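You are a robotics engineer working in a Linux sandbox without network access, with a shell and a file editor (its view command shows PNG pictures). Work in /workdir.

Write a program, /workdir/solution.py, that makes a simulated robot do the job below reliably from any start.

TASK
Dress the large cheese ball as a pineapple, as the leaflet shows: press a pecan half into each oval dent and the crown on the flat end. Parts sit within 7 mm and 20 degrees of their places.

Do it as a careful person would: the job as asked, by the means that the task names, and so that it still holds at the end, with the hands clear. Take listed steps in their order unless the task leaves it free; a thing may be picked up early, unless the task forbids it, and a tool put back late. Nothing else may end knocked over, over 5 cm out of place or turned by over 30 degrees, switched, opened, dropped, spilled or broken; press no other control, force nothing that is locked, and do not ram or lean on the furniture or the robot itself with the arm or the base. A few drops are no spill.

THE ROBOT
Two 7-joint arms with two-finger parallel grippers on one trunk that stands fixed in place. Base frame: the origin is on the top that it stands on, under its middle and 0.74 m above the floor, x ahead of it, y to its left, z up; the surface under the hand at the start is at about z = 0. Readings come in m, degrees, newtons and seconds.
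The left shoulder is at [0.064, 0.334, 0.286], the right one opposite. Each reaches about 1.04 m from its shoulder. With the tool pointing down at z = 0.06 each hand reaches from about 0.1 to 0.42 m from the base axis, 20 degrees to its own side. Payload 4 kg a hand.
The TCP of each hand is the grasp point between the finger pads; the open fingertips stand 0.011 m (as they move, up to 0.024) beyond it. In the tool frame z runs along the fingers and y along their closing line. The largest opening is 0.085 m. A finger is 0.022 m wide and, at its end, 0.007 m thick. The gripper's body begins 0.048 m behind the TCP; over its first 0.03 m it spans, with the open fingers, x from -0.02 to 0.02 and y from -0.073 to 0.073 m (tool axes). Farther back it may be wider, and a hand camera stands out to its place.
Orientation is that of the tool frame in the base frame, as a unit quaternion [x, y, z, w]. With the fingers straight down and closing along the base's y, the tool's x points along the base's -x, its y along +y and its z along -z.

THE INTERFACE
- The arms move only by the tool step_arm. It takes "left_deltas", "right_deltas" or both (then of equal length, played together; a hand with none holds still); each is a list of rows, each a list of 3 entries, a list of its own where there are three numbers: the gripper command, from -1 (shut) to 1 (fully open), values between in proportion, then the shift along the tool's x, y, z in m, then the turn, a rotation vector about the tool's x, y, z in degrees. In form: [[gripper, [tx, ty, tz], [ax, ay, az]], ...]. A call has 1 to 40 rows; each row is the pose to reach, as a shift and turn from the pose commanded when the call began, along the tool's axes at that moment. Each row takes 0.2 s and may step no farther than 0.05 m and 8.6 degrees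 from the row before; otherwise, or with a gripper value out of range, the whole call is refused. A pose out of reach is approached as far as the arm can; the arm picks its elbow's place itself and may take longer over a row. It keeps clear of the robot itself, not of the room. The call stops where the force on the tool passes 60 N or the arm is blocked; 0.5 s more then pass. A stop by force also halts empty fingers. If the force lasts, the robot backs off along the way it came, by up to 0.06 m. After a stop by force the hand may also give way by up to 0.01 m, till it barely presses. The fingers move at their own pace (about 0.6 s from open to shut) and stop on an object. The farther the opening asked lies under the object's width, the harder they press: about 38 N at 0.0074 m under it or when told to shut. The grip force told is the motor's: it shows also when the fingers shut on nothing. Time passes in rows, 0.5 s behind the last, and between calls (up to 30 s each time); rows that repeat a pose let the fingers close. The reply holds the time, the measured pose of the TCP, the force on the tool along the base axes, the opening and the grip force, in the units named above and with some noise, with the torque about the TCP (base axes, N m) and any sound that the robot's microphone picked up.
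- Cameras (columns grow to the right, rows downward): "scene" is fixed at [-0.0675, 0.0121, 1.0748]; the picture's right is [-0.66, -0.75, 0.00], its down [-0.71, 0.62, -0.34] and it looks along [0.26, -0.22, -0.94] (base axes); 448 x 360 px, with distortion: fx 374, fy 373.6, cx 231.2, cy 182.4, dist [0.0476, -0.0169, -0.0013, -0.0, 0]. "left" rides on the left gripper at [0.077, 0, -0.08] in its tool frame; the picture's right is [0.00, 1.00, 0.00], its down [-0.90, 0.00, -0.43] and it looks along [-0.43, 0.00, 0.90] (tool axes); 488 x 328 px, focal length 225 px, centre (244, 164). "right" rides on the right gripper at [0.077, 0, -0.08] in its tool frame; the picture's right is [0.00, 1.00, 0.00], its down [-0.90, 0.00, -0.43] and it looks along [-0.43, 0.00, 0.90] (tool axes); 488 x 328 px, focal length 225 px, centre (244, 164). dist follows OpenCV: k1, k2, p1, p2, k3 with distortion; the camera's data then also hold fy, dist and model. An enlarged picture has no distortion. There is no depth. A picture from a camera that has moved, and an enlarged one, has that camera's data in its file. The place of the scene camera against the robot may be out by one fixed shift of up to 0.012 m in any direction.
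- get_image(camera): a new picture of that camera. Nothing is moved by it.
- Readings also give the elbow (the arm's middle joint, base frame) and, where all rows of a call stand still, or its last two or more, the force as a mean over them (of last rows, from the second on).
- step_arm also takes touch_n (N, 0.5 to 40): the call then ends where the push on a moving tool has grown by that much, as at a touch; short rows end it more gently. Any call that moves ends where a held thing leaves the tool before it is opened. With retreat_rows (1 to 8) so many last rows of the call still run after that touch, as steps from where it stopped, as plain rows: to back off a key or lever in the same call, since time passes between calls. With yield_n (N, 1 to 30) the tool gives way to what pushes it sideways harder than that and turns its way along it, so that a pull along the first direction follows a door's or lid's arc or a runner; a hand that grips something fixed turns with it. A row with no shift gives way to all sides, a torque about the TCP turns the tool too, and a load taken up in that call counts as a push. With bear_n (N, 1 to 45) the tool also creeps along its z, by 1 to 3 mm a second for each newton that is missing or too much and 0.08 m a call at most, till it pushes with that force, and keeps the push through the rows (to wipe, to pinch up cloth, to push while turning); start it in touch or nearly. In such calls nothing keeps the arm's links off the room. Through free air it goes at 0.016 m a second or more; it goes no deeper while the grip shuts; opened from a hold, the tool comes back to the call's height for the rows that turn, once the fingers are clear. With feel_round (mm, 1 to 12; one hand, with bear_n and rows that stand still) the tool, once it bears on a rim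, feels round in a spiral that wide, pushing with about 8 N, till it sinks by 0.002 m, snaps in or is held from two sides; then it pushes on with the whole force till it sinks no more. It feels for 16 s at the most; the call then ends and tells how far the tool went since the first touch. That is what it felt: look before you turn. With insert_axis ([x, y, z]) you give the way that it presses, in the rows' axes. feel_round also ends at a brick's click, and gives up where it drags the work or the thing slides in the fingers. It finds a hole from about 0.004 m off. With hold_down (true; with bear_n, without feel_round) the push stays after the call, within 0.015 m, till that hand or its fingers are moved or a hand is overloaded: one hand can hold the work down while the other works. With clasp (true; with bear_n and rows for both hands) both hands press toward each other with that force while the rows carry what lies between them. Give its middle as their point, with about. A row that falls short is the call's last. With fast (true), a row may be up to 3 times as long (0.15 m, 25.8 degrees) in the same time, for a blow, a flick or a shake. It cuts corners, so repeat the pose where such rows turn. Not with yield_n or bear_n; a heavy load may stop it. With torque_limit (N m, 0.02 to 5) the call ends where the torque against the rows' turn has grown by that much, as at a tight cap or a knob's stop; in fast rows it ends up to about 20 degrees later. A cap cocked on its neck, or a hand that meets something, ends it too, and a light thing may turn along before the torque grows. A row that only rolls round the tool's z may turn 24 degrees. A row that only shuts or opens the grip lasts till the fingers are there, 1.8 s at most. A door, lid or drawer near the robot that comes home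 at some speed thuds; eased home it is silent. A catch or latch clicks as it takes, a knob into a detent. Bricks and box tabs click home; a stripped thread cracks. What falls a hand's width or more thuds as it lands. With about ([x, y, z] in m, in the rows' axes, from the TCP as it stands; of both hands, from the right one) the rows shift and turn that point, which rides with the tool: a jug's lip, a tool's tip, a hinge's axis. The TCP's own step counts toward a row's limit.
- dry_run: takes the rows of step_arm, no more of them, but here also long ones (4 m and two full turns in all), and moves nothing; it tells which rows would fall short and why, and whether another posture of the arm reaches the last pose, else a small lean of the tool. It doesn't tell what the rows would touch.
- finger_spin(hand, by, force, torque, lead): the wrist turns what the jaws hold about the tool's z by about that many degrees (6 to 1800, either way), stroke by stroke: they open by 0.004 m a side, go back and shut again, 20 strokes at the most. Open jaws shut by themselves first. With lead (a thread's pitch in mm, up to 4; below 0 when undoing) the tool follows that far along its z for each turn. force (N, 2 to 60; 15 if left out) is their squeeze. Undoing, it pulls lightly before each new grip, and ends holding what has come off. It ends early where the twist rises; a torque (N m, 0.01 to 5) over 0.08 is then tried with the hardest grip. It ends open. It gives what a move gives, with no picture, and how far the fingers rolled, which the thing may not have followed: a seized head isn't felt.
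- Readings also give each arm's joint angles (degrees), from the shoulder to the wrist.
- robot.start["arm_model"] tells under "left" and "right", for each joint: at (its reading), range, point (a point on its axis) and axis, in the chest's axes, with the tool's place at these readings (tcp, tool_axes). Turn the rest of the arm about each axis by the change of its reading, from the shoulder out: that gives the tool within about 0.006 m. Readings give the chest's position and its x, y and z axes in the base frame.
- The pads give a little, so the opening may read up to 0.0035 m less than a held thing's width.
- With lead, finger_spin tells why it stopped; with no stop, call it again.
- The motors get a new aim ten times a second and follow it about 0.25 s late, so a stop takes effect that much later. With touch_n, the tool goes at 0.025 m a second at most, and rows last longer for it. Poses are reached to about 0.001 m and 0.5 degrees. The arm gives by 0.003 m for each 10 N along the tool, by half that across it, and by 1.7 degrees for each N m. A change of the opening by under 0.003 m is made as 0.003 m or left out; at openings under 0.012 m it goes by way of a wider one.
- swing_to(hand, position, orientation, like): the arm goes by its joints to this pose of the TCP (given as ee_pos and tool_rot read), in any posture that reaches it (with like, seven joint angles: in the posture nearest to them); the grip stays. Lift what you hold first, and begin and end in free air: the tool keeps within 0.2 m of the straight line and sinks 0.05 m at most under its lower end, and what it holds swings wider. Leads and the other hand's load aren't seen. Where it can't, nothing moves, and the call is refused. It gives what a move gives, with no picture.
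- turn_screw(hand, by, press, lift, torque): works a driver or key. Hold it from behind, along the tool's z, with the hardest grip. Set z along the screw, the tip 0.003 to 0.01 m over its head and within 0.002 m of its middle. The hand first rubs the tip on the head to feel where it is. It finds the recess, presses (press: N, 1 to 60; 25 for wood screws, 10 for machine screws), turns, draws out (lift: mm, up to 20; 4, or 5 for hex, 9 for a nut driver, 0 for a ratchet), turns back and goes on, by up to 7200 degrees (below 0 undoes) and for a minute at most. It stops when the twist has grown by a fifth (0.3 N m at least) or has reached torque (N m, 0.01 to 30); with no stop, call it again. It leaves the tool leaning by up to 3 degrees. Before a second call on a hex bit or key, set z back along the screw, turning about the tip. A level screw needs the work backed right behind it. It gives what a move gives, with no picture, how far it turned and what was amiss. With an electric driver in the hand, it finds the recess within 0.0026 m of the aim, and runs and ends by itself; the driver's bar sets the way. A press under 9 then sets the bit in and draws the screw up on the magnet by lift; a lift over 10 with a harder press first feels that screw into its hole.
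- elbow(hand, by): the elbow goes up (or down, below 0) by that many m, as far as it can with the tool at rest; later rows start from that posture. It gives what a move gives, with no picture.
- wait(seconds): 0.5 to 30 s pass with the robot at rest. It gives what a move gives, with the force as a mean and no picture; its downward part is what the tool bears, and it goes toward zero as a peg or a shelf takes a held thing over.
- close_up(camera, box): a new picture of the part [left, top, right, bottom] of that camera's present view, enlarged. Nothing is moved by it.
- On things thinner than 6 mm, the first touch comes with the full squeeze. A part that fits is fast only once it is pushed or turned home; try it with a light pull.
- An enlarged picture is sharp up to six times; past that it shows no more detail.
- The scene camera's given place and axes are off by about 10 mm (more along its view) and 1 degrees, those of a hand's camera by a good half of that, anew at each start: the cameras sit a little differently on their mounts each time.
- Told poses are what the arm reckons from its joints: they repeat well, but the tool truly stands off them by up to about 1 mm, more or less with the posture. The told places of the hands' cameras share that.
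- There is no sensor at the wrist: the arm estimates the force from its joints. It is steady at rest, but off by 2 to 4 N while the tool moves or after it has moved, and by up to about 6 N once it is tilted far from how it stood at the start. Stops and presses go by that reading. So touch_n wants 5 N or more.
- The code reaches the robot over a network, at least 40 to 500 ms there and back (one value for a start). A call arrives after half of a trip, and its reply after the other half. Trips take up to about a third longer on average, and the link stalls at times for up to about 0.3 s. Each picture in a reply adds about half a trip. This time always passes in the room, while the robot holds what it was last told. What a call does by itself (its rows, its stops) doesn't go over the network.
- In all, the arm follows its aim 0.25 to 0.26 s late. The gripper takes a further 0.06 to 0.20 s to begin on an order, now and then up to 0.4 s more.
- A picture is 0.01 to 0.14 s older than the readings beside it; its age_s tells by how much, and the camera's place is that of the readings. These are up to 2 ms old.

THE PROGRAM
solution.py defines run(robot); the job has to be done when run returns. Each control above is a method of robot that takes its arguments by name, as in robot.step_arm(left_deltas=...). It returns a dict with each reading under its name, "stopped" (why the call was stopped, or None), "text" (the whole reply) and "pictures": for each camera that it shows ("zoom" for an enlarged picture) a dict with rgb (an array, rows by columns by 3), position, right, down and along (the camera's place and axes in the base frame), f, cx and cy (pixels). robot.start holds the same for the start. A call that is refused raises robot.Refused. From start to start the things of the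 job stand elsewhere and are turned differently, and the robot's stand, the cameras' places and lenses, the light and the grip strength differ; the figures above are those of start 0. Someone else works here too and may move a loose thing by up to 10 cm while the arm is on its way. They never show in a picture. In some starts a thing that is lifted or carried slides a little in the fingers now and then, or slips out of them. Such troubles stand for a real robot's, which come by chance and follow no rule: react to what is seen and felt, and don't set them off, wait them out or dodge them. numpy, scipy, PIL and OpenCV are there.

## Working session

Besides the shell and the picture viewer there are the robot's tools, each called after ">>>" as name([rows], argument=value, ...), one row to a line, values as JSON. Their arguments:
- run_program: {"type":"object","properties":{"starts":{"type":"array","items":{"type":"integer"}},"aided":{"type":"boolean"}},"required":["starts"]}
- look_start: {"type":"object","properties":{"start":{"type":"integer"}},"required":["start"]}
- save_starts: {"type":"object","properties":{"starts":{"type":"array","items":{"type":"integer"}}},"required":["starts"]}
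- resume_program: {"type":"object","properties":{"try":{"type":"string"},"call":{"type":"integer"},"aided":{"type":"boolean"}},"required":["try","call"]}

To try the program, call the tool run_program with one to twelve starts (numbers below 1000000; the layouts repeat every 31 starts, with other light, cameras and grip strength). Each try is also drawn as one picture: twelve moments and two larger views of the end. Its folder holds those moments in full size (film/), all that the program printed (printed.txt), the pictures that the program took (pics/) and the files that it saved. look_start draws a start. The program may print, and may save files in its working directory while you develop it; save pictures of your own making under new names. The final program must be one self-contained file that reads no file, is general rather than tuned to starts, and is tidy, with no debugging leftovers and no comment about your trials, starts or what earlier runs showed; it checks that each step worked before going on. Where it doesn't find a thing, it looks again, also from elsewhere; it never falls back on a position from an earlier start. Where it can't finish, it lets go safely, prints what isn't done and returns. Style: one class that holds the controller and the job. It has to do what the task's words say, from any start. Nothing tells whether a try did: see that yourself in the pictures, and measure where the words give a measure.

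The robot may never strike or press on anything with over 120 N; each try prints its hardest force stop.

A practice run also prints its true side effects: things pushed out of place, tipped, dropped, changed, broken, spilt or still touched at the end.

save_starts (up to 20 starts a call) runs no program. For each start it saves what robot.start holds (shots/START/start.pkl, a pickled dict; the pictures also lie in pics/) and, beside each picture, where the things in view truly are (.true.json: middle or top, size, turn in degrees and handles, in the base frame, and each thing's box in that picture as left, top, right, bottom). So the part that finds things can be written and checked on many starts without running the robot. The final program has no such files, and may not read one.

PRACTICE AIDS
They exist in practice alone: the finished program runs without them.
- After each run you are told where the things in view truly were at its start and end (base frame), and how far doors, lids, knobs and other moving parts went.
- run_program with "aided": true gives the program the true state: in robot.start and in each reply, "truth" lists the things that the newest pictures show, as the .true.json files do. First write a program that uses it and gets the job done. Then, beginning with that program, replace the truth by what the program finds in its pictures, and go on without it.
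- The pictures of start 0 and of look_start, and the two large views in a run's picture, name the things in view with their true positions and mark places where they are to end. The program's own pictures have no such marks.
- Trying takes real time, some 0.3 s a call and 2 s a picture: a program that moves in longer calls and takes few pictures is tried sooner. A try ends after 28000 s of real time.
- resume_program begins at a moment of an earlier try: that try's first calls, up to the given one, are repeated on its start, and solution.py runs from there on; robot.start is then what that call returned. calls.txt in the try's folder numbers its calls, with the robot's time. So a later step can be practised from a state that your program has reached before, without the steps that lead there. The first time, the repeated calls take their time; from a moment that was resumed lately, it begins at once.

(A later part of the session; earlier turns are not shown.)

```bash
cd /workdir && cat src_072/*.py > solution.py && md5sum solution.py && wc -l solution.py && diff <(cat src_072/*.py) <(cat src/*.py)
```

```text
9753dc3a30ebdd20fd2532be05c5cda9  solution.py
1960 solution.py
1086a1087,1101
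>     @staticmethod
>     def cut_neck(mask, outline, per_mm):
>         """Cut through the patch with this outline by the shortest way from one of its notches."""
>         around = cv2.GaussianBlur(mask.astype(np.float32), (0, 0), 2 * per_mm, borderType=cv2.BORDER_CONSTANT)
>         hollow = around[outline[:, 1], outline[:, 0]] - 0.5
>         notches = np.flatnonzero(hollow > 0.08)[:, None]
>         steps, chords = np.abs(np.arange(len(outline)) - notches), outline - outline[notches]
>         cost = np.linalg.norm(chords, axis=-1) / per_mm - 20 * (hollow + hollow[notches])
>         cost[np.minimum(steps, len(outline) - steps) < 35 * per_mm] = np.inf
>         for between in (outline[notches] + chords // part for part in (2, 4)):
>             cost[mask[between[..., 1], between[..., 0]] == 0] = np.inf
>         if (cost < 20).any():
>             notch, other = np.unravel_index(cost.argmin(), cost.shape)
>             cv2.line(mask, outline[notches[notch, 0]].tolist(), outline[other].tolist(), 0, 2)
> 
1088c1103
<         """The nut-coloured patches, those of touching pecans cut apart at their waist."""
---
>         """The nut-coloured patches, those of touching pecans cut apart."""
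1090,1099c1105,1108
<         for outline in self.outlines(mask):
<             hull = cv2.convexHull(outline)
<             if cv2.contourArea(hull) > 600 * per_mm ** 2:
<                 depth = np.array([cv2.pointPolygonTest(hull, point, True) for point in outline.astype(float)])
<                 first = depth.argmax()
<                 steps = np.abs(np.arange(len(outline)) - first)
<                 far = np.minimum(steps, len(outline) - steps) > 40 * per_mm
<                 if far.any() and depth[first] > 2 * per_mm:
<                     second = np.where(far, np.linalg.norm(outline - outline[first], axis=1), np.inf).argmin()
<                     cv2.line(mask, outline[first].tolist(), outline[second].tolist(), 0, 2)
---
>         for _ in range(3):
>             for outline in self.outlines(mask):
>                 if cv2.contourArea(cv2.convexHull(outline)) > 600 * per_mm ** 2:
>                     self.cut_neck(mask, outline, per_mm)
1220a1230,1231
>         if solid is PECAN and self.lies_on_ball(near):  # seen at a slant, it would overlap its neighbours
>             normal, lean = self.unit(UP + 3 * self.outward(near)), 32
1223c1234
<             hand = self.look_at(near, distance, self.hands, earlier, normal=normal, lean=lean)
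---
>             hand = self.look_at(near, distance, self.hands, earlier, min(35, lean - 2), normal=normal, lean=lean)
1523,1525c1534,1536
<                 off = [np.linalg.norm(pecan - self.pecan_place(dent)[0]) for dent in range(len(DENTS))]
<                 waiting = min(off) < 0.008 and np.argmin(off) != index
<                 return self.tries_at(pecan) + (2 if waiting else -5 if off[index] < 0.024 else -2)
---
>                 off, nearest = self.nearest_dent(pecan)
>                 blocking = np.linalg.norm(pecan - self.pecan_place(index)[0]) < 0.024
>                 return self.tries_at(pecan) + (2 if off < 0.008 and nearest != index else -5 if blocking else -2)
1594c1605
<         place = pecan["pose"][0]
---
>         place, axes = pecan["pose"]
1596c1607,1610
<         if self.to_crown(place + 0.05 * UP) < 0.1 and self.tries_at(place) > 3 * self.crowned + fallen:
---
>         off, index = self.nearest_dent(place)
>         if off < 0.022 and index not in self.filled and abs(axes[:, 2] @ self.pecan_place(index)[1][:, 2]) > 0.9:
>             self.go_and_press(index, pecan["pose"])
>         elif self.to_crown(place + 0.05 * UP) < 0.1 and self.tries_at(place) > 3 * self.crowned + fallen:
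1624a1639,1642
>     def nearest_dent(self, point):
>         """How far a point is from the nearest place for a pecan, and which dent that is."""
>         return min((np.linalg.norm(point - self.pecan_place(index)[0]), index) for index in range(len(DENTS)))
> 
1632c1650,1653
<         """From hovering, press on the pecan in a dent with the shut fingertips, and check that it stays."""
---
>         """From hovering, press on the pecan at a dent with the shut fingertips, and check that it stays.
> 
>         One that has crept out of the dent is slid back under them.
>         """
1634,1635c1655,1657
<         normal = self.on_ball(DENTS[index])[1][:, 2]
<         top = pecan[0] + 0.0045 * normal - self.tip_reach(0) * axes[:, 2], axes
---
>         floor, dent = self.on_ball(DENTS[index])
>         normal = dent[:, 2]
>         top = pecan[0] + self.reach(PECAN, normal @ pecan[1]) * normal
1637c1659,1662
<         height = self.press(hand, top, normal, PECAN_STEPS[1:], 4, 0.0025)
---
>         height = self.press(hand, self.backed((top, axes), self.tip_reach(0)), normal, PECAN_STEPS[1:], 4, 0.0025)
>         if not self.is_seated(pecan, index):
>             self.touched = True
>             self.glide(hand, (self.aim[hand][0] + floor + 0.009 * normal - top, axes), step=0.001, within=0.012)
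1645a1671,1675
>     def go_and_press(self, index, pecan):
>         plan = self.cheapest(self.seating_plans(index))
>         self.go(plan)
>         self.press_home(plan, index, pecan)
> 
1748,1750c1778
<             plan = self.cheapest(plans)
<             self.go(plan)
<             return self.press_home(plan, index, pecan["pose"])
---
>             return self.go_and_press(index, pecan["pose"])
1925c1953,1954
<         self.crowned, self.deadline = False, self.state["t"] + TIME_FOR_CROWN
---
>         self.deadline = self.state["t"] + TIME_FOR_CROWN
>         self.crowned &= not self.has_time()  # it is looked at anew while there is time
```

```bash
cd /workdir && wc -l src/*.py && cat src/*.py | sed -n 1,420p
```

```text
   105 src/00_head.py
    29 src/05_init.py
   509 src/10_motion.py
   124 src/20_views.py
   211 src/25_scene.py
    88 src/28_table.py
   193 src/30_pecans.py
   230 src/40_handling.py
   496 src/50_job.py
     4 src/90_run.py
  1989 total
"""Dress the cheese ball as a pineapple: 14 pecan halves, row by row, then the crown.

Lengths are in metres. A pose is a pair (position, rotation matrix) in the base frame.
"""
from itertools import product

import cv2
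import numpy as np
from scipy.ndimage import binary_fill_holes, distance_transform_edt, gaussian_filter, map_coordinates
from scipy.optimize import least_squares
from scipy.spatial.transform import Rotation

HANDS = ("left", "right")
OTHER = {"left": "right", "right": "left"}
UP = np.array([0.0, 0.0, 1.0])
DOWN = np.diag([-1.0, 1.0, -1.0])  # fingers straight down, closing along y

# The hand.
FULL_OPENING = 0.085
CAMERA_AT = np.array([0.077, 0.0, -0.08])
CAMERA_AXES = Rotation.from_matrix(np.array([[0, 1, 0], [-0.9, 0, -0.43], [-0.43, 0, 0.9]]).T).as_matrix()
AIM_OFF_FINGERS = 11  # degrees from the tool's z to the middle of the part of the picture that the fingers leave free
HAND_SPHERES = np.array([  # x, y, z, radius in the tool frame
    [0, 0, -0.078, 0.034], [0, 0.046, -0.088, 0.025], [0, -0.046, -0.088, 0.025],
    [0, 0, -0.128, 0.041], [0, 0, -0.165, 0.040], [0, 0, -0.205, 0.040], [0, 0, -0.250, 0.042],
    [0.080, 0, -0.104, 0.026], [-0.041, 0, -0.113, 0.024],
    [0.055, 0.024, -0.164, 0.028], [0.055, -0.024, -0.164, 0.028]])
PARKING = {75: 0, 105: 0.75, 45: 1.5, 135: 3, 10: 4.5, -25: 6}  # its bearings from its shoulder, with their cost

# The mast of the robot's head, as capsules: one end, other end, radius.
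MAST = [((0, 0, 0), (0, 0, 0.05), 0.054), ((-0.125, 0, 0.103), (0.075, 0, 0.103), 0.031),
        ((0, 0, 0.11), (-0.16, 0, 0.80), 0.024), ((-0.16, -0.05, 0.95), (-0.16, 0.05, 0.95), 0.16)]

# The ball in the platter's frame (x towards the flat end), in the leaflet's order.
# Each dent: x, y, z in mm, then pitch and roll of its floor in degrees.
DENTS = [(-25.6, 0, 56.6, 1.6, 0), (-67.6, 0, 54.3, -8.7, 0),
         (16.4, 0, 51.8, 12.2, 0), (-109.7, 0, 43.4, -23.0, 0),
         (-46.6, 25.8, 52.8, -3.6, -17.0), (-46.6, -25.8, 52.8, -3.6, 17.0),
         (-4.6, 25.8, 51.5, 7.1, -17.2), (-4.6, -25.8, 51.5, 7.1, 17.2),
         (-88.5, 25.7, 46.2, -15.6, -19.5), (-88.5, -25.7, 46.2, -15.6, 19.5),
         (-25.6, 48.5, 42.6, 1.9, -36.3), (-25.6, -48.5, 42.6, 1.9, 36.3),
         (-67.4, 48.6, 39.6, -9.8, -38.8), (-67.4, -48.6, 39.6, -9.8, 38.8)]
LEVEL = range(3)  # a pecan stays in these dents by itself
STEEP = range(10, 14)  # it slides out of these unless it sticks
DENT_RADII = (0.0165, 0.0100)
SEAT = (60.2, 0, 26.7, 60.0, 0)  # the round mark on the flat end
BALL_TOP = (-37, 0, 56.6, 0, 0)
BALL_CENTRE = np.array([-0.032, 0.0, 0.012])
BALL_RADII = np.array([0.107, 0.068, 0.046])
PLATTER_RADII = np.array([0.18, 0.10])
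# From the platter's rim outwards, and how low the fingers may go there.
PLATTER_PROFILE = (-0.02, -0.012, -0.004, 0.002, 0.003), (0.009, 0.0113, 0.0148, 0.0148, -0.0015)
BOARD_HEIGHT = 0.008

# Solids with oval sections: both radii, then rows of height and share of the radii.
# A pecan half has x along it and z out of its grooved dome.
PECAN = ((0.0153, 0.00905),
         np.array([[-0.0045, 0.96], [-0.002, 1], [0, 1], [0.0015, 0.96], [0.003, 0.79], [0.0045, 0.5]]))
# The crown without the tips of its leaves, from the middle of the tuft by which it is held.
CROWN = ((0.019, 0.019), np.array([[-0.06, 0.72], [-0.005, 1.15], [0.026, 0.6]]))
TUFT_RADIUS = 0.027
SLANTS = {0: 0, 15: 0.3, 30: 0.6, 45: 1, 60: 1.2, 75: 2, 90: 2.4, 102: 3}  # of the fingers to its axis, with their cost
CROWN_STEPS = np.r_[0.009, 0.006, 0.004, 0.003, np.arange(0.0024, -0.009, -0.0006)]
TIP_LIFT = 0.0032  # the fingertips stay this far above the base of a pecan that they hold
PECAN_STEPS = np.r_[0.007, 0.005, 0.0035, np.arange(0.0022, -0.004, -0.0007)]
PROUD = 0.0045  # a pecan that is felt this far above its place lies on something
# Degrees by which the fingers may lean off a dent's normal, across and along it, with their cost.
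LEANS = sorted((0.04 * across ** 2 + 0.1 * abs(along), across, along) for along in (0, 6, -6, 12, -12)
               for across in (0, 3, -3, 5, -5, 7, -7, 10, -10, 14, -14))
PITCHES = (0, 6, -6, 12, -12, 18, -18, 30, -30, 45, -45)  # by which they may lean to shift a pecan
FIRM, LIGHT = 0.0046, 0.0028  # how far under a thing's width the fingers are told to close
SPLAY = 0.002  # the fingertips stand about this much wider than the opening reads
FLIP = np.diag([1.0, -1.0, -1.0])

# The leaflet leans back from its front edge, at the far side of the table.
LEAFLET_WIDTH = 0.42
LEAFLET_LENGTH = 0.30
LEAFLET_LEAN = np.radians(28.3)
TABLE = np.array([[-0.64, -0.62], [0.19, 0.62]])  # two corners, in the leaflet's frame
FREE_ROOM = np.array([[-0.73, -0.69], [0.21, 0.95]])  # walls and furniture may stand beyond this
# Its three dark drawings of the platter: place across and up the sheet, both radii, slant in degrees.
LEAFLET_DRAWINGS = [(-0.1265, 0.0615, 0.069, 0.039, 0), (0.0255, 0.0685, 0.069, 0.029, 13),
                    (0.1515, 0.190, 0.045, 0.019, 14)]

# The map of the table.
CELL = 0.01
GRID = np.moveaxis(np.mgrid[-0.3:1.0:CELL, -1.0:1.0:CELL, 0:1], 0, -1)[:, :, 0]

# Seconds after which the robot gives up.
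TIME_FOR_PECANS = 3000
TIME_FOR_CROWN = 800
TIME_FOR_REPAIRS = 800
TIME_FOR_FIRMING = 3000
TIME_FOR_JOB = 4500

# What a pixel can show.
UNSEEN, ELSE, WOOD, WHITE, BLUE, CHEESE, NUT, GREEN = range(8)


class Setback(Exception):
    """A step could not be done as planned."""


class PineappleDresser:
    """Controls both arms and does the job."""

    def __init__(self, robot):
        self.robot = robot
        self.state = robot.start
        self.random = np.random.default_rng(1)
        self.chain = {hand: self.read_chain(hand) for hand in HANDS}
        self.aim = {hand: self.pose(hand) for hand in HANDS}
        self.opening = {hand: FULL_OPENING for hand in HANDS}
        self.mount_error = {camera: np.zeros(6) for camera in HANDS + ("scene",)}
        self.wood = {}  # each camera's colour of the table, as its white balance
        self.calibrated = False
        self.hands = HANDS  # those whose cameras can be trusted
        self.active = "left"  # the hand that is not parked
        self.held = None  # what the active hand holds, in which grip, and how often it may still go to the ball
        self.refused = []  # postures that a swing could not pass
        self.leaflet = None  # pose of the middle of its front edge, x towards the wall
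        self.platter = None  # pose of its middle on the table
        self.crown = None  # pose of the crown, unless it is held or lost
        self.pecans = []  # where loose pecans were last seen
        self.tried = []  # where a thing was to be taken or put down
        self.dropped = None  # where a thing last slipped out of the fingers
        self.ground = np.full(GRID.shape[:2], UNSEEN)  # what each cell of the table showed
        self.bare = np.zeros(GRID.shape[:2])  # how far round each cell the table is bare
        self.filled = set()  # the dents that hold a pecan
        self.crowned = False
        self.crown_shifts = 0  # how often the crown was put on the table since it was last pressed on
        self.touched = False  # whether a part was put on since the pecans were last firmed up
        self.deadline = TIME_FOR_PECANS

    # ------------------------------------------------------------------ geometry

    @staticmethod
    def turn(axes, degrees):
        return Rotation.from_euler(axes, degrees, degrees=True).as_matrix()

    @staticmethod
    def unit(v):
        return v / np.linalg.norm(v, axis=-1, keepdims=True)

    @staticmethod
    def heading(v):
        return np.degrees(np.arctan2(v[1], v[0]))

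    @staticmethod
    def angle(a, b):
        """Degrees between two unit vectors."""
        return np.degrees(np.arccos(np.clip(a @ b, -1, 1)))

    @staticmethod
    def twist(a, b):
        """Degrees between two orientations."""
        return np.degrees(np.arccos(np.clip(((a * b).sum() - 1) / 2, -1, 1)))

    @staticmethod
    def to_segment(points, a, b):
        a, along = np.asarray(a, float), np.subtract(b, a)
        share = np.clip((points - a) @ along / max(along @ along, 1e-12), 0, 1)
        return np.linalg.norm(points - a - share[..., None] * along, axis=-1)

    @staticmethod
    def tip_reach(opening):
        """How far the fingertips stand beyond the TCP at this opening."""
        return 0.0238 - 0.0571 * (1 - np.sqrt(1 - ((opening / 2 - 0.0046) / 0.0571) ** 2))

    @staticmethod
    def backed(pose, distance):
        """The pose drawn back along the fingers."""
        return pose[0] - distance * pose[1][:, 2], pose[1]

    @staticmethod
    def placed(frame, pose):
        """A pose given in this frame, in the frame's own surroundings."""
        return frame[0] + frame[1] @ pose[0], frame[1] @ pose[1]

    @staticmethod
    def reach(solid, directions):
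        """How far a solid reaches from its middle along each of these directions of its own frame."""
        radii, profile = solid
        wide = np.hypot(radii[0] * directions[..., 0], radii[1] * directions[..., 1])
        return (wide[..., None] * profile[:, 1] + directions[..., 2:] * profile[:, 0]).max(-1)

    @staticmethod
    def upright(axis):
        """An orientation with its z along this axis."""
        return Rotation.align_vectors([axis], [UP])[0].as_matrix()

    def leanings(self, degrees, count=8):
        """Orientations whose z leans this far from the vertical, to all sides."""
        return [self.turn("zyz", [-side, degrees, side]) for side in np.arange(count if degrees else 1) * 360 / count]

    def on_ball(self, place):
        """The pose of a dent or of the crown's seat, with z along its outward normal."""
        origin, axes = self.platter
        return origin + axes @ (np.array(place[:3]) / 1000), axes @ self.turn("yx", place[3:])

    # ------------------------------------------------------------------ kinematics

    def read_chain(self, hand):
        model, chest = self.robot.start["arm_model"][hand], np.array(self.robot.start["chest position"])
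        axis = self.unit(np.array(model["axis"]))
        skew = np.array([np.cross(np.eye(3), a) for a in axis])
        limits = np.radians(model["range"])
        limits[1, 0], limits[2] = -0.6, (-2.1, 2.1)  # the elbow stays up and in front, where swings keep to their plan
        limits[5, 0] = 0  # the wrist bends one way only, since a swing may not pass its straight position
        return {"at": np.radians(model["at"]), "limits": limits, "axis": axis,
                "skew": skew, "skew2": skew @ skew, "point": np.array(model["point"]) + chest,
                "tcp": np.array(model["tcp"]) + chest,
                "tool": Rotation.from_matrix(np.array(model["tool_axes"]).T).as_matrix()}

    def forward(self, hand, q):
        """TCP, tool axes, joint points and joint axes for each row of joint angles."""
        chain, q = self.chain[hand], np.atleast_2d(q)
        change = (q - chain["at"])[..., None, None]
        turns = np.eye(3) + np.sin(change) * chain["skew"] + (1 - np.cos(change)) * chain["skew2"]
        rot, shift = np.broadcast_to(np.eye(3), (len(q), 3, 3)), np.zeros((len(q), 3))
        points, axes = np.empty((len(q), 7, 3)), np.empty((len(q), 7, 3))
        for i in range(7):
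            points[:, i] = rot @ chain["point"][i] + shift
            axes[:, i] = rot @ chain["axis"][i]
            rot = rot @ turns[:, i]
            shift = points[:, i] - rot @ chain["point"][i]
        return rot @ chain["tcp"] + shift, rot @ chain["tool"], points, axes

    def inverse(self, hand, pose, q, steps):
        """Damped least squares from each row of q; also tells which rows reach the pose."""
        q = np.array(q, ndmin=2)
        for _ in range(steps):
            tcp, tool, points, axes = self.forward(hand, q)
            twist = Rotation.from_matrix(pose[1] @ tool.transpose(0, 2, 1)).as_rotvec()
            error = np.c_[pose[0] - tcp, 0.3 * twist]
            if np.abs(error).max() < 1e-4:
                break
            jac = np.concatenate([np.cross(axes, tcp[:, None] - points), 0.3 * axes], 2)
            gram = jac.transpose(0, 2, 1) @ jac + 1e-4 * np.eye(6)
            step = (jac @ np.linalg.solve(gram, error[..., None]))[..., 0]
            q += step * np.minimum(1, 0.4 / (np.abs(step).max(1) + 1e-9))[:, None]
        return q, np.linalg.norm(error, axis=1) < 1e-3

    def seeds(self, hand, pose):
        """Rough postures for a pose: the elbow swung about the shoulder-wrist line, the shoulder bent either way."""
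        chain = self.chain[hand]
        shoulder, wrist = chain["point"][1], pose[0] - 0.309 * pose[1][:, 2]
        span = np.linalg.norm(wrist - shoulder)
        if not 0.22 < span < 0.733:
            return np.empty((0, 7))
        line = (wrist - shoulder) / span
        along = (0.421 ** 2 - 0.314 ** 2 + span ** 2) / (2 * span)
        side = self.unit(np.cross(line, UP + [1e-3, 0, 0]))
        swivel = np.radians(np.arange(-88, 89, 11))[:, None]
        elbow = shoulder + along * line + np.sqrt(0.421 ** 2 - along ** 2) * (
            np.cos(swivel) * np.cross(side, line) + np.sin(swivel) * side)
        upper, fore = self.unit(elbow - shoulder), self.unit(wrist - elbow)
        upper, fore = np.tile(upper, (2, 1)), np.tile(fore, (2, 1))
        fingers = np.broadcast_to(pose[1][:, 2], upper.shape)
        q = np.zeros((len(upper), 7))
        links = (np.broadcast_to(UP, upper.shape), upper, fore, fingers)
        for k, sign in enumerate((np.repeat([[1], [-1]], len(swivel), 0), 1, 1)):
            axes = self.forward(hand, q)[3]
            q[:, 2 * k] = self.angle_about(axes[:, 2 * k + 1], sign * np.cross(links[k], links[k + 1]), axes[:, 2 * k])
            axes = self.forward(hand, q)[3]
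            q[:, 2 * k + 1] = self.angle_about(links[k], links[k + 1], axes[:, 2 * k + 1])
        _, tool, _, axes = self.forward(hand, q)
        q[:, 6] = self.angle_about(tool[:, :, 0], np.broadcast_to(pose[1][:, 0], upper.shape), axes[:, 6])
        return q

    @staticmethod
    def angle_about(a, b, axis):
        """Radians that turn a onto b about the axis, row by row."""
        flat = (a * b).sum(1) - (a * axis).sum(1) * (b * axis).sum(1)
        return np.arctan2((np.cross(a, b) * axis).sum(1), flat)

    def joint_room(self, hand, q):
        """Degrees to the nearest joint limit or, roughly, to a singular posture."""
        limits, (tcp, _, points, axes) = self.chain[hand]["limits"], self.forward(hand, q)
        jac = np.concatenate([np.cross(axes, tcp[:, None] - points), 0.3 * axes], 2)
        weakest = np.sqrt(np.abs(np.linalg.eigvalsh(jac.transpose(0, 2, 1) @ jac)[:, 0]))
        return np.minimum(np.degrees(np.minimum(q - limits[:, 0], limits[:, 1] - q)).min(-1), 400 * (weakest - 0.035))

    # ------------------------------------------------------------------ clearance

    def body(self, hand, q, opening):
        """The arm as spheres: 8 for the fingers and their load, then hand, wrist, forearm, elbow and upper arm."""
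        tcp, tool, points, axes = self.forward(hand, q)
        half, tip = opening / 2, self.tip_reach(opening)
        fingers = [[0, s * y, z, r] for y, z, r in ((half + 0.002, tip - 0.011, 0.012),
                                                    (half + 0.008, tip - 0.036, 0.015),
                                                    (half + 0.018, tip - 0.062, 0.022)) for s in (1, -1)]
        load = [[0, 0, tip - 0.005, 0.005]] * 2
        if self.held and self.held["hand"] == hand and self.held["solid"] is CROWN:
            load = [[0, 0, 0, 0.035], [*(-0.045 * self.held["grip"]["pose"][1][2]), 0.02]]
        local = np.r_[fingers, load, HAND_SPHERES]
        centres = [tcp[:, None] + local[:, :3] @ tool.transpose(0, 2, 1)]
        radii = list(local[:, 3])
        for joint, inner, width, count, radius in ((5, 3, 0.018, 5, 0.044), (3, 1, 0.030, 7, 0.050)):
            centres.append(points[:, joint, None] + np.array([[width], [-width]]) * axes[:, joint, None])
            share = np.arange(1, count + 1)[:, None] / (count + 1)
            centres.append(points[:, joint, None] + share * (points[:, inner] - points[:, joint])[:, None])
            radii += [radius] * (count + 2)
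        return np.concatenate(centres, 1), np.array(radii)

    def to_leaflet(self, points):
        """A lower bound of the distance to the leaflet with its stand."""
        back, across, height = np.moveaxis((points - self.leaflet[0]) @ self.leaflet[1], -1, 0)
        face = height * np.sin(LEAFLET_LEAN) - back * np.cos(LEAFLET_LEAN)
        slope = height * np.cos(LEAFLET_LEAN) + back * np.sin(LEAFLET_LEAN)
        beyond = np.where(face > 0, slope - LEAFLET_LENGTH, height - LEAFLET_LENGTH * np.cos(LEAFLET_LEAN))
        gaps = np.stack([face, beyond, np.abs(across) - LEAFLET_WIDTH / 2])
        return np.linalg.norm(np.maximum(gaps, 0), axis=0) + np.minimum(gaps.max(0), 0)

    def to_platter_rim(self, points):
        """Roughly the distance in plan to the platter's outline, negative inside."""
        local = ((points - self.platter[0]) @ self.platter[1])[..., :2]
        scale = (np.abs(local / PLATTER_RADII) ** 2.4).sum(-1) ** (1 / 2.4) + 1e-9
        return np.linalg.norm(local, axis=-1) * (1 - 1 / scale)

    def to_ball(self, points, swell=0.0):
        """Roughly the distance to the ball, made larger all round by swell."""
        radii = BALL_RADII + swell
        local = ((points - self.platter[0]) @ self.platter[1] - BALL_CENTRE) / radii
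        scale = np.linalg.norm(local, axis=-1) + 1e-9
        return scale * (scale - 1) / (np.linalg.norm(local / radii, axis=-1) + 1e-9)

    def to_low_things(self, points):
        """Distance to the table with what may lie on it, to the platter, to the dressed ball and to the crown."""
        cell = np.clip(((points - GRID[0, 0])[..., :2] / CELL).astype(int), 0, np.array(self.bare.shape) - 1)
        table = points[..., 2] - BOARD_HEIGHT * (self.bare[cell[..., 0], cell[..., 1]] < 0.03)
        platter = np.maximum(self.to_platter_rim(points), points[..., 2] - 0.016)
        return np.min([table, platter, self.to_ball(points, 0.007), self.to_crown(points)], 0)

    def to_crown(self, points):
        if self.crown is None:
            return np.ones(points.shape[:-1])
        return self.to_segment(points, self.backed(self.crown, -0.012)[0], self.backed(self.crown, 0.04)[0]) - 0.031

    def to_fixtures(self, points):
        """Distance to the leaflet, the walls and the mast."""
        plan = ((points - self.leaflet[0]) @ self.leaflet[1])[..., :2]
        askew = 0.05 * np.abs(plan[..., 1]) * (plan[..., 0] > 0)
        found = [self.to_leaflet(points), np.minimum(plan - FREE_ROOM[0], FREE_ROOM[1] - plan).min(-1) - askew]
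        found += [self.to_segment(points, a, b) - radius for a, b, radius in MAST]
        return np.min(found, 0)

    def to_column(self, hand, points):
        shoulder = self.chain[hand]["point"][1]
        foot = np.r_[self.chain[hand]["point"][0, :2], 0.0]
        return np.minimum(self.to_segment(points, foot, foot + 0.25 * UP) - 0.052,
                          np.linalg.norm(points - shoulder, axis=-1) - 0.072)

    def open_room(self, points):
        """Distance to the fixtures and to the columns of both arms."""
        return np.min([self.to_fixtures(points), *(self.to_column(hand, points) for hand in HANDS)], 0)

    def clearance(self, hand, q, opening, working=False, beside=None):
        """The least gap around the arm. Working fingers may come close to the work.

        beside is the posture of the other arm; without it only that arm's column counts.
        """
        centres, radii = self.body(hand, q, opening)
        work = self.to_low_things(centres)
        if working:
            work[:, :8] = 1.0
        gap = np.minimum(np.minimum(work, self.to_fixtures(centres)), self.to_column(OTHER[hand], centres))
        gap[:, :-7] = np.minimum(gap[:, :-7], self.to_column(hand, centres[:, :-7]))
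        folded = np.linalg.norm(centres[:, :21, None] - centres[:, None, -9:], axis=-1) - radii[-9:]
        gap[:, :21] = np.minimum(gap[:, :21], folded.min(-1))
        if beside is not None:
            others, sizes = self.body(OTHER[hand], beside, self.opening[OTHER[hand]])
            gap = np.minimum(gap, (np.linalg.norm(centres[:, :, None] - others, axis=-1) - sizes).min(-1) - 0.012)
        return (gap - radii).min(1)

    # ------------------------------------------------------------------ planning

    def joints(self, hand):
        return np.radians(self.state[hand + "_joint angles"])

    @staticmethod
    def between(start, end, step=0.04, degrees=8.0):
        """Evenly spaced poses on the straight way from start to end."""
        twist = Rotation.from_matrix(start[1].T @ end[1]).as_rotvec()
        count = int(np.ceil(max(np.linalg.norm(end[0] - start[0]) / step,
                                np.degrees(np.linalg.norm(twist)) / degrees, 1e-6)))
        return [(start[0] + share * (end[0] - start[0]), start[1] @ Rotation.from_rotvec(share * twist).as_matrix())
                for share in np.arange(1, count + 1) / count]

    def follow(self, hand, q, poses, opening, beside=None):
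        """Track straight moves through the poses from each posture; gives the least gap and joint room."""
        gap, room = np.ones(len(q)), np.full(len(q), 180.0)
        for start, end in zip(poses, poses[1:]):
            for pose in self.between(start, end, 0.035, 14.0):
                moved, reached = self.inverse(hand, pose, q, 5)
                smooth = reached & (np.abs(moved - q).max(1) < 0.6)
                q = moved
                gap = np.minimum(gap, self.clearance(hand, q, opening, True, beside))
                room = np.minimum(room, np.where(smooth, self.joint_room(hand, q), -1))
        return gap, room

    def plan(self, hand, poses, opening=None, start=None):
        """The best posture at poses[0] from which straight moves lead through the rest.

        Gives a dict with the hand, the poses, the posture and its cost, or None.
        """
        opening = self.opening[hand] if opening is None else opening
        start = self.joints(hand) if start is None else start
        seeds = self.seeds(hand, poses[0])
        if not len(seeds):
            return None
        seeds = seeds[self.joint_room(hand, seeds) > 0]
        q, reached = self.inverse(hand, poses[0], np.r_[[start], seeds], 12)
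        q = q[reached & (self.joint_room(hand, q) > 9)]
        if len(q):
            gap = self.clearance(hand, q, opening)
            q, gap = q[gap > 0.008], gap[gap > 0.008]
        if not len(q):
            return None
        later_gap, room = self.follow(hand, q, poses, opening)
```

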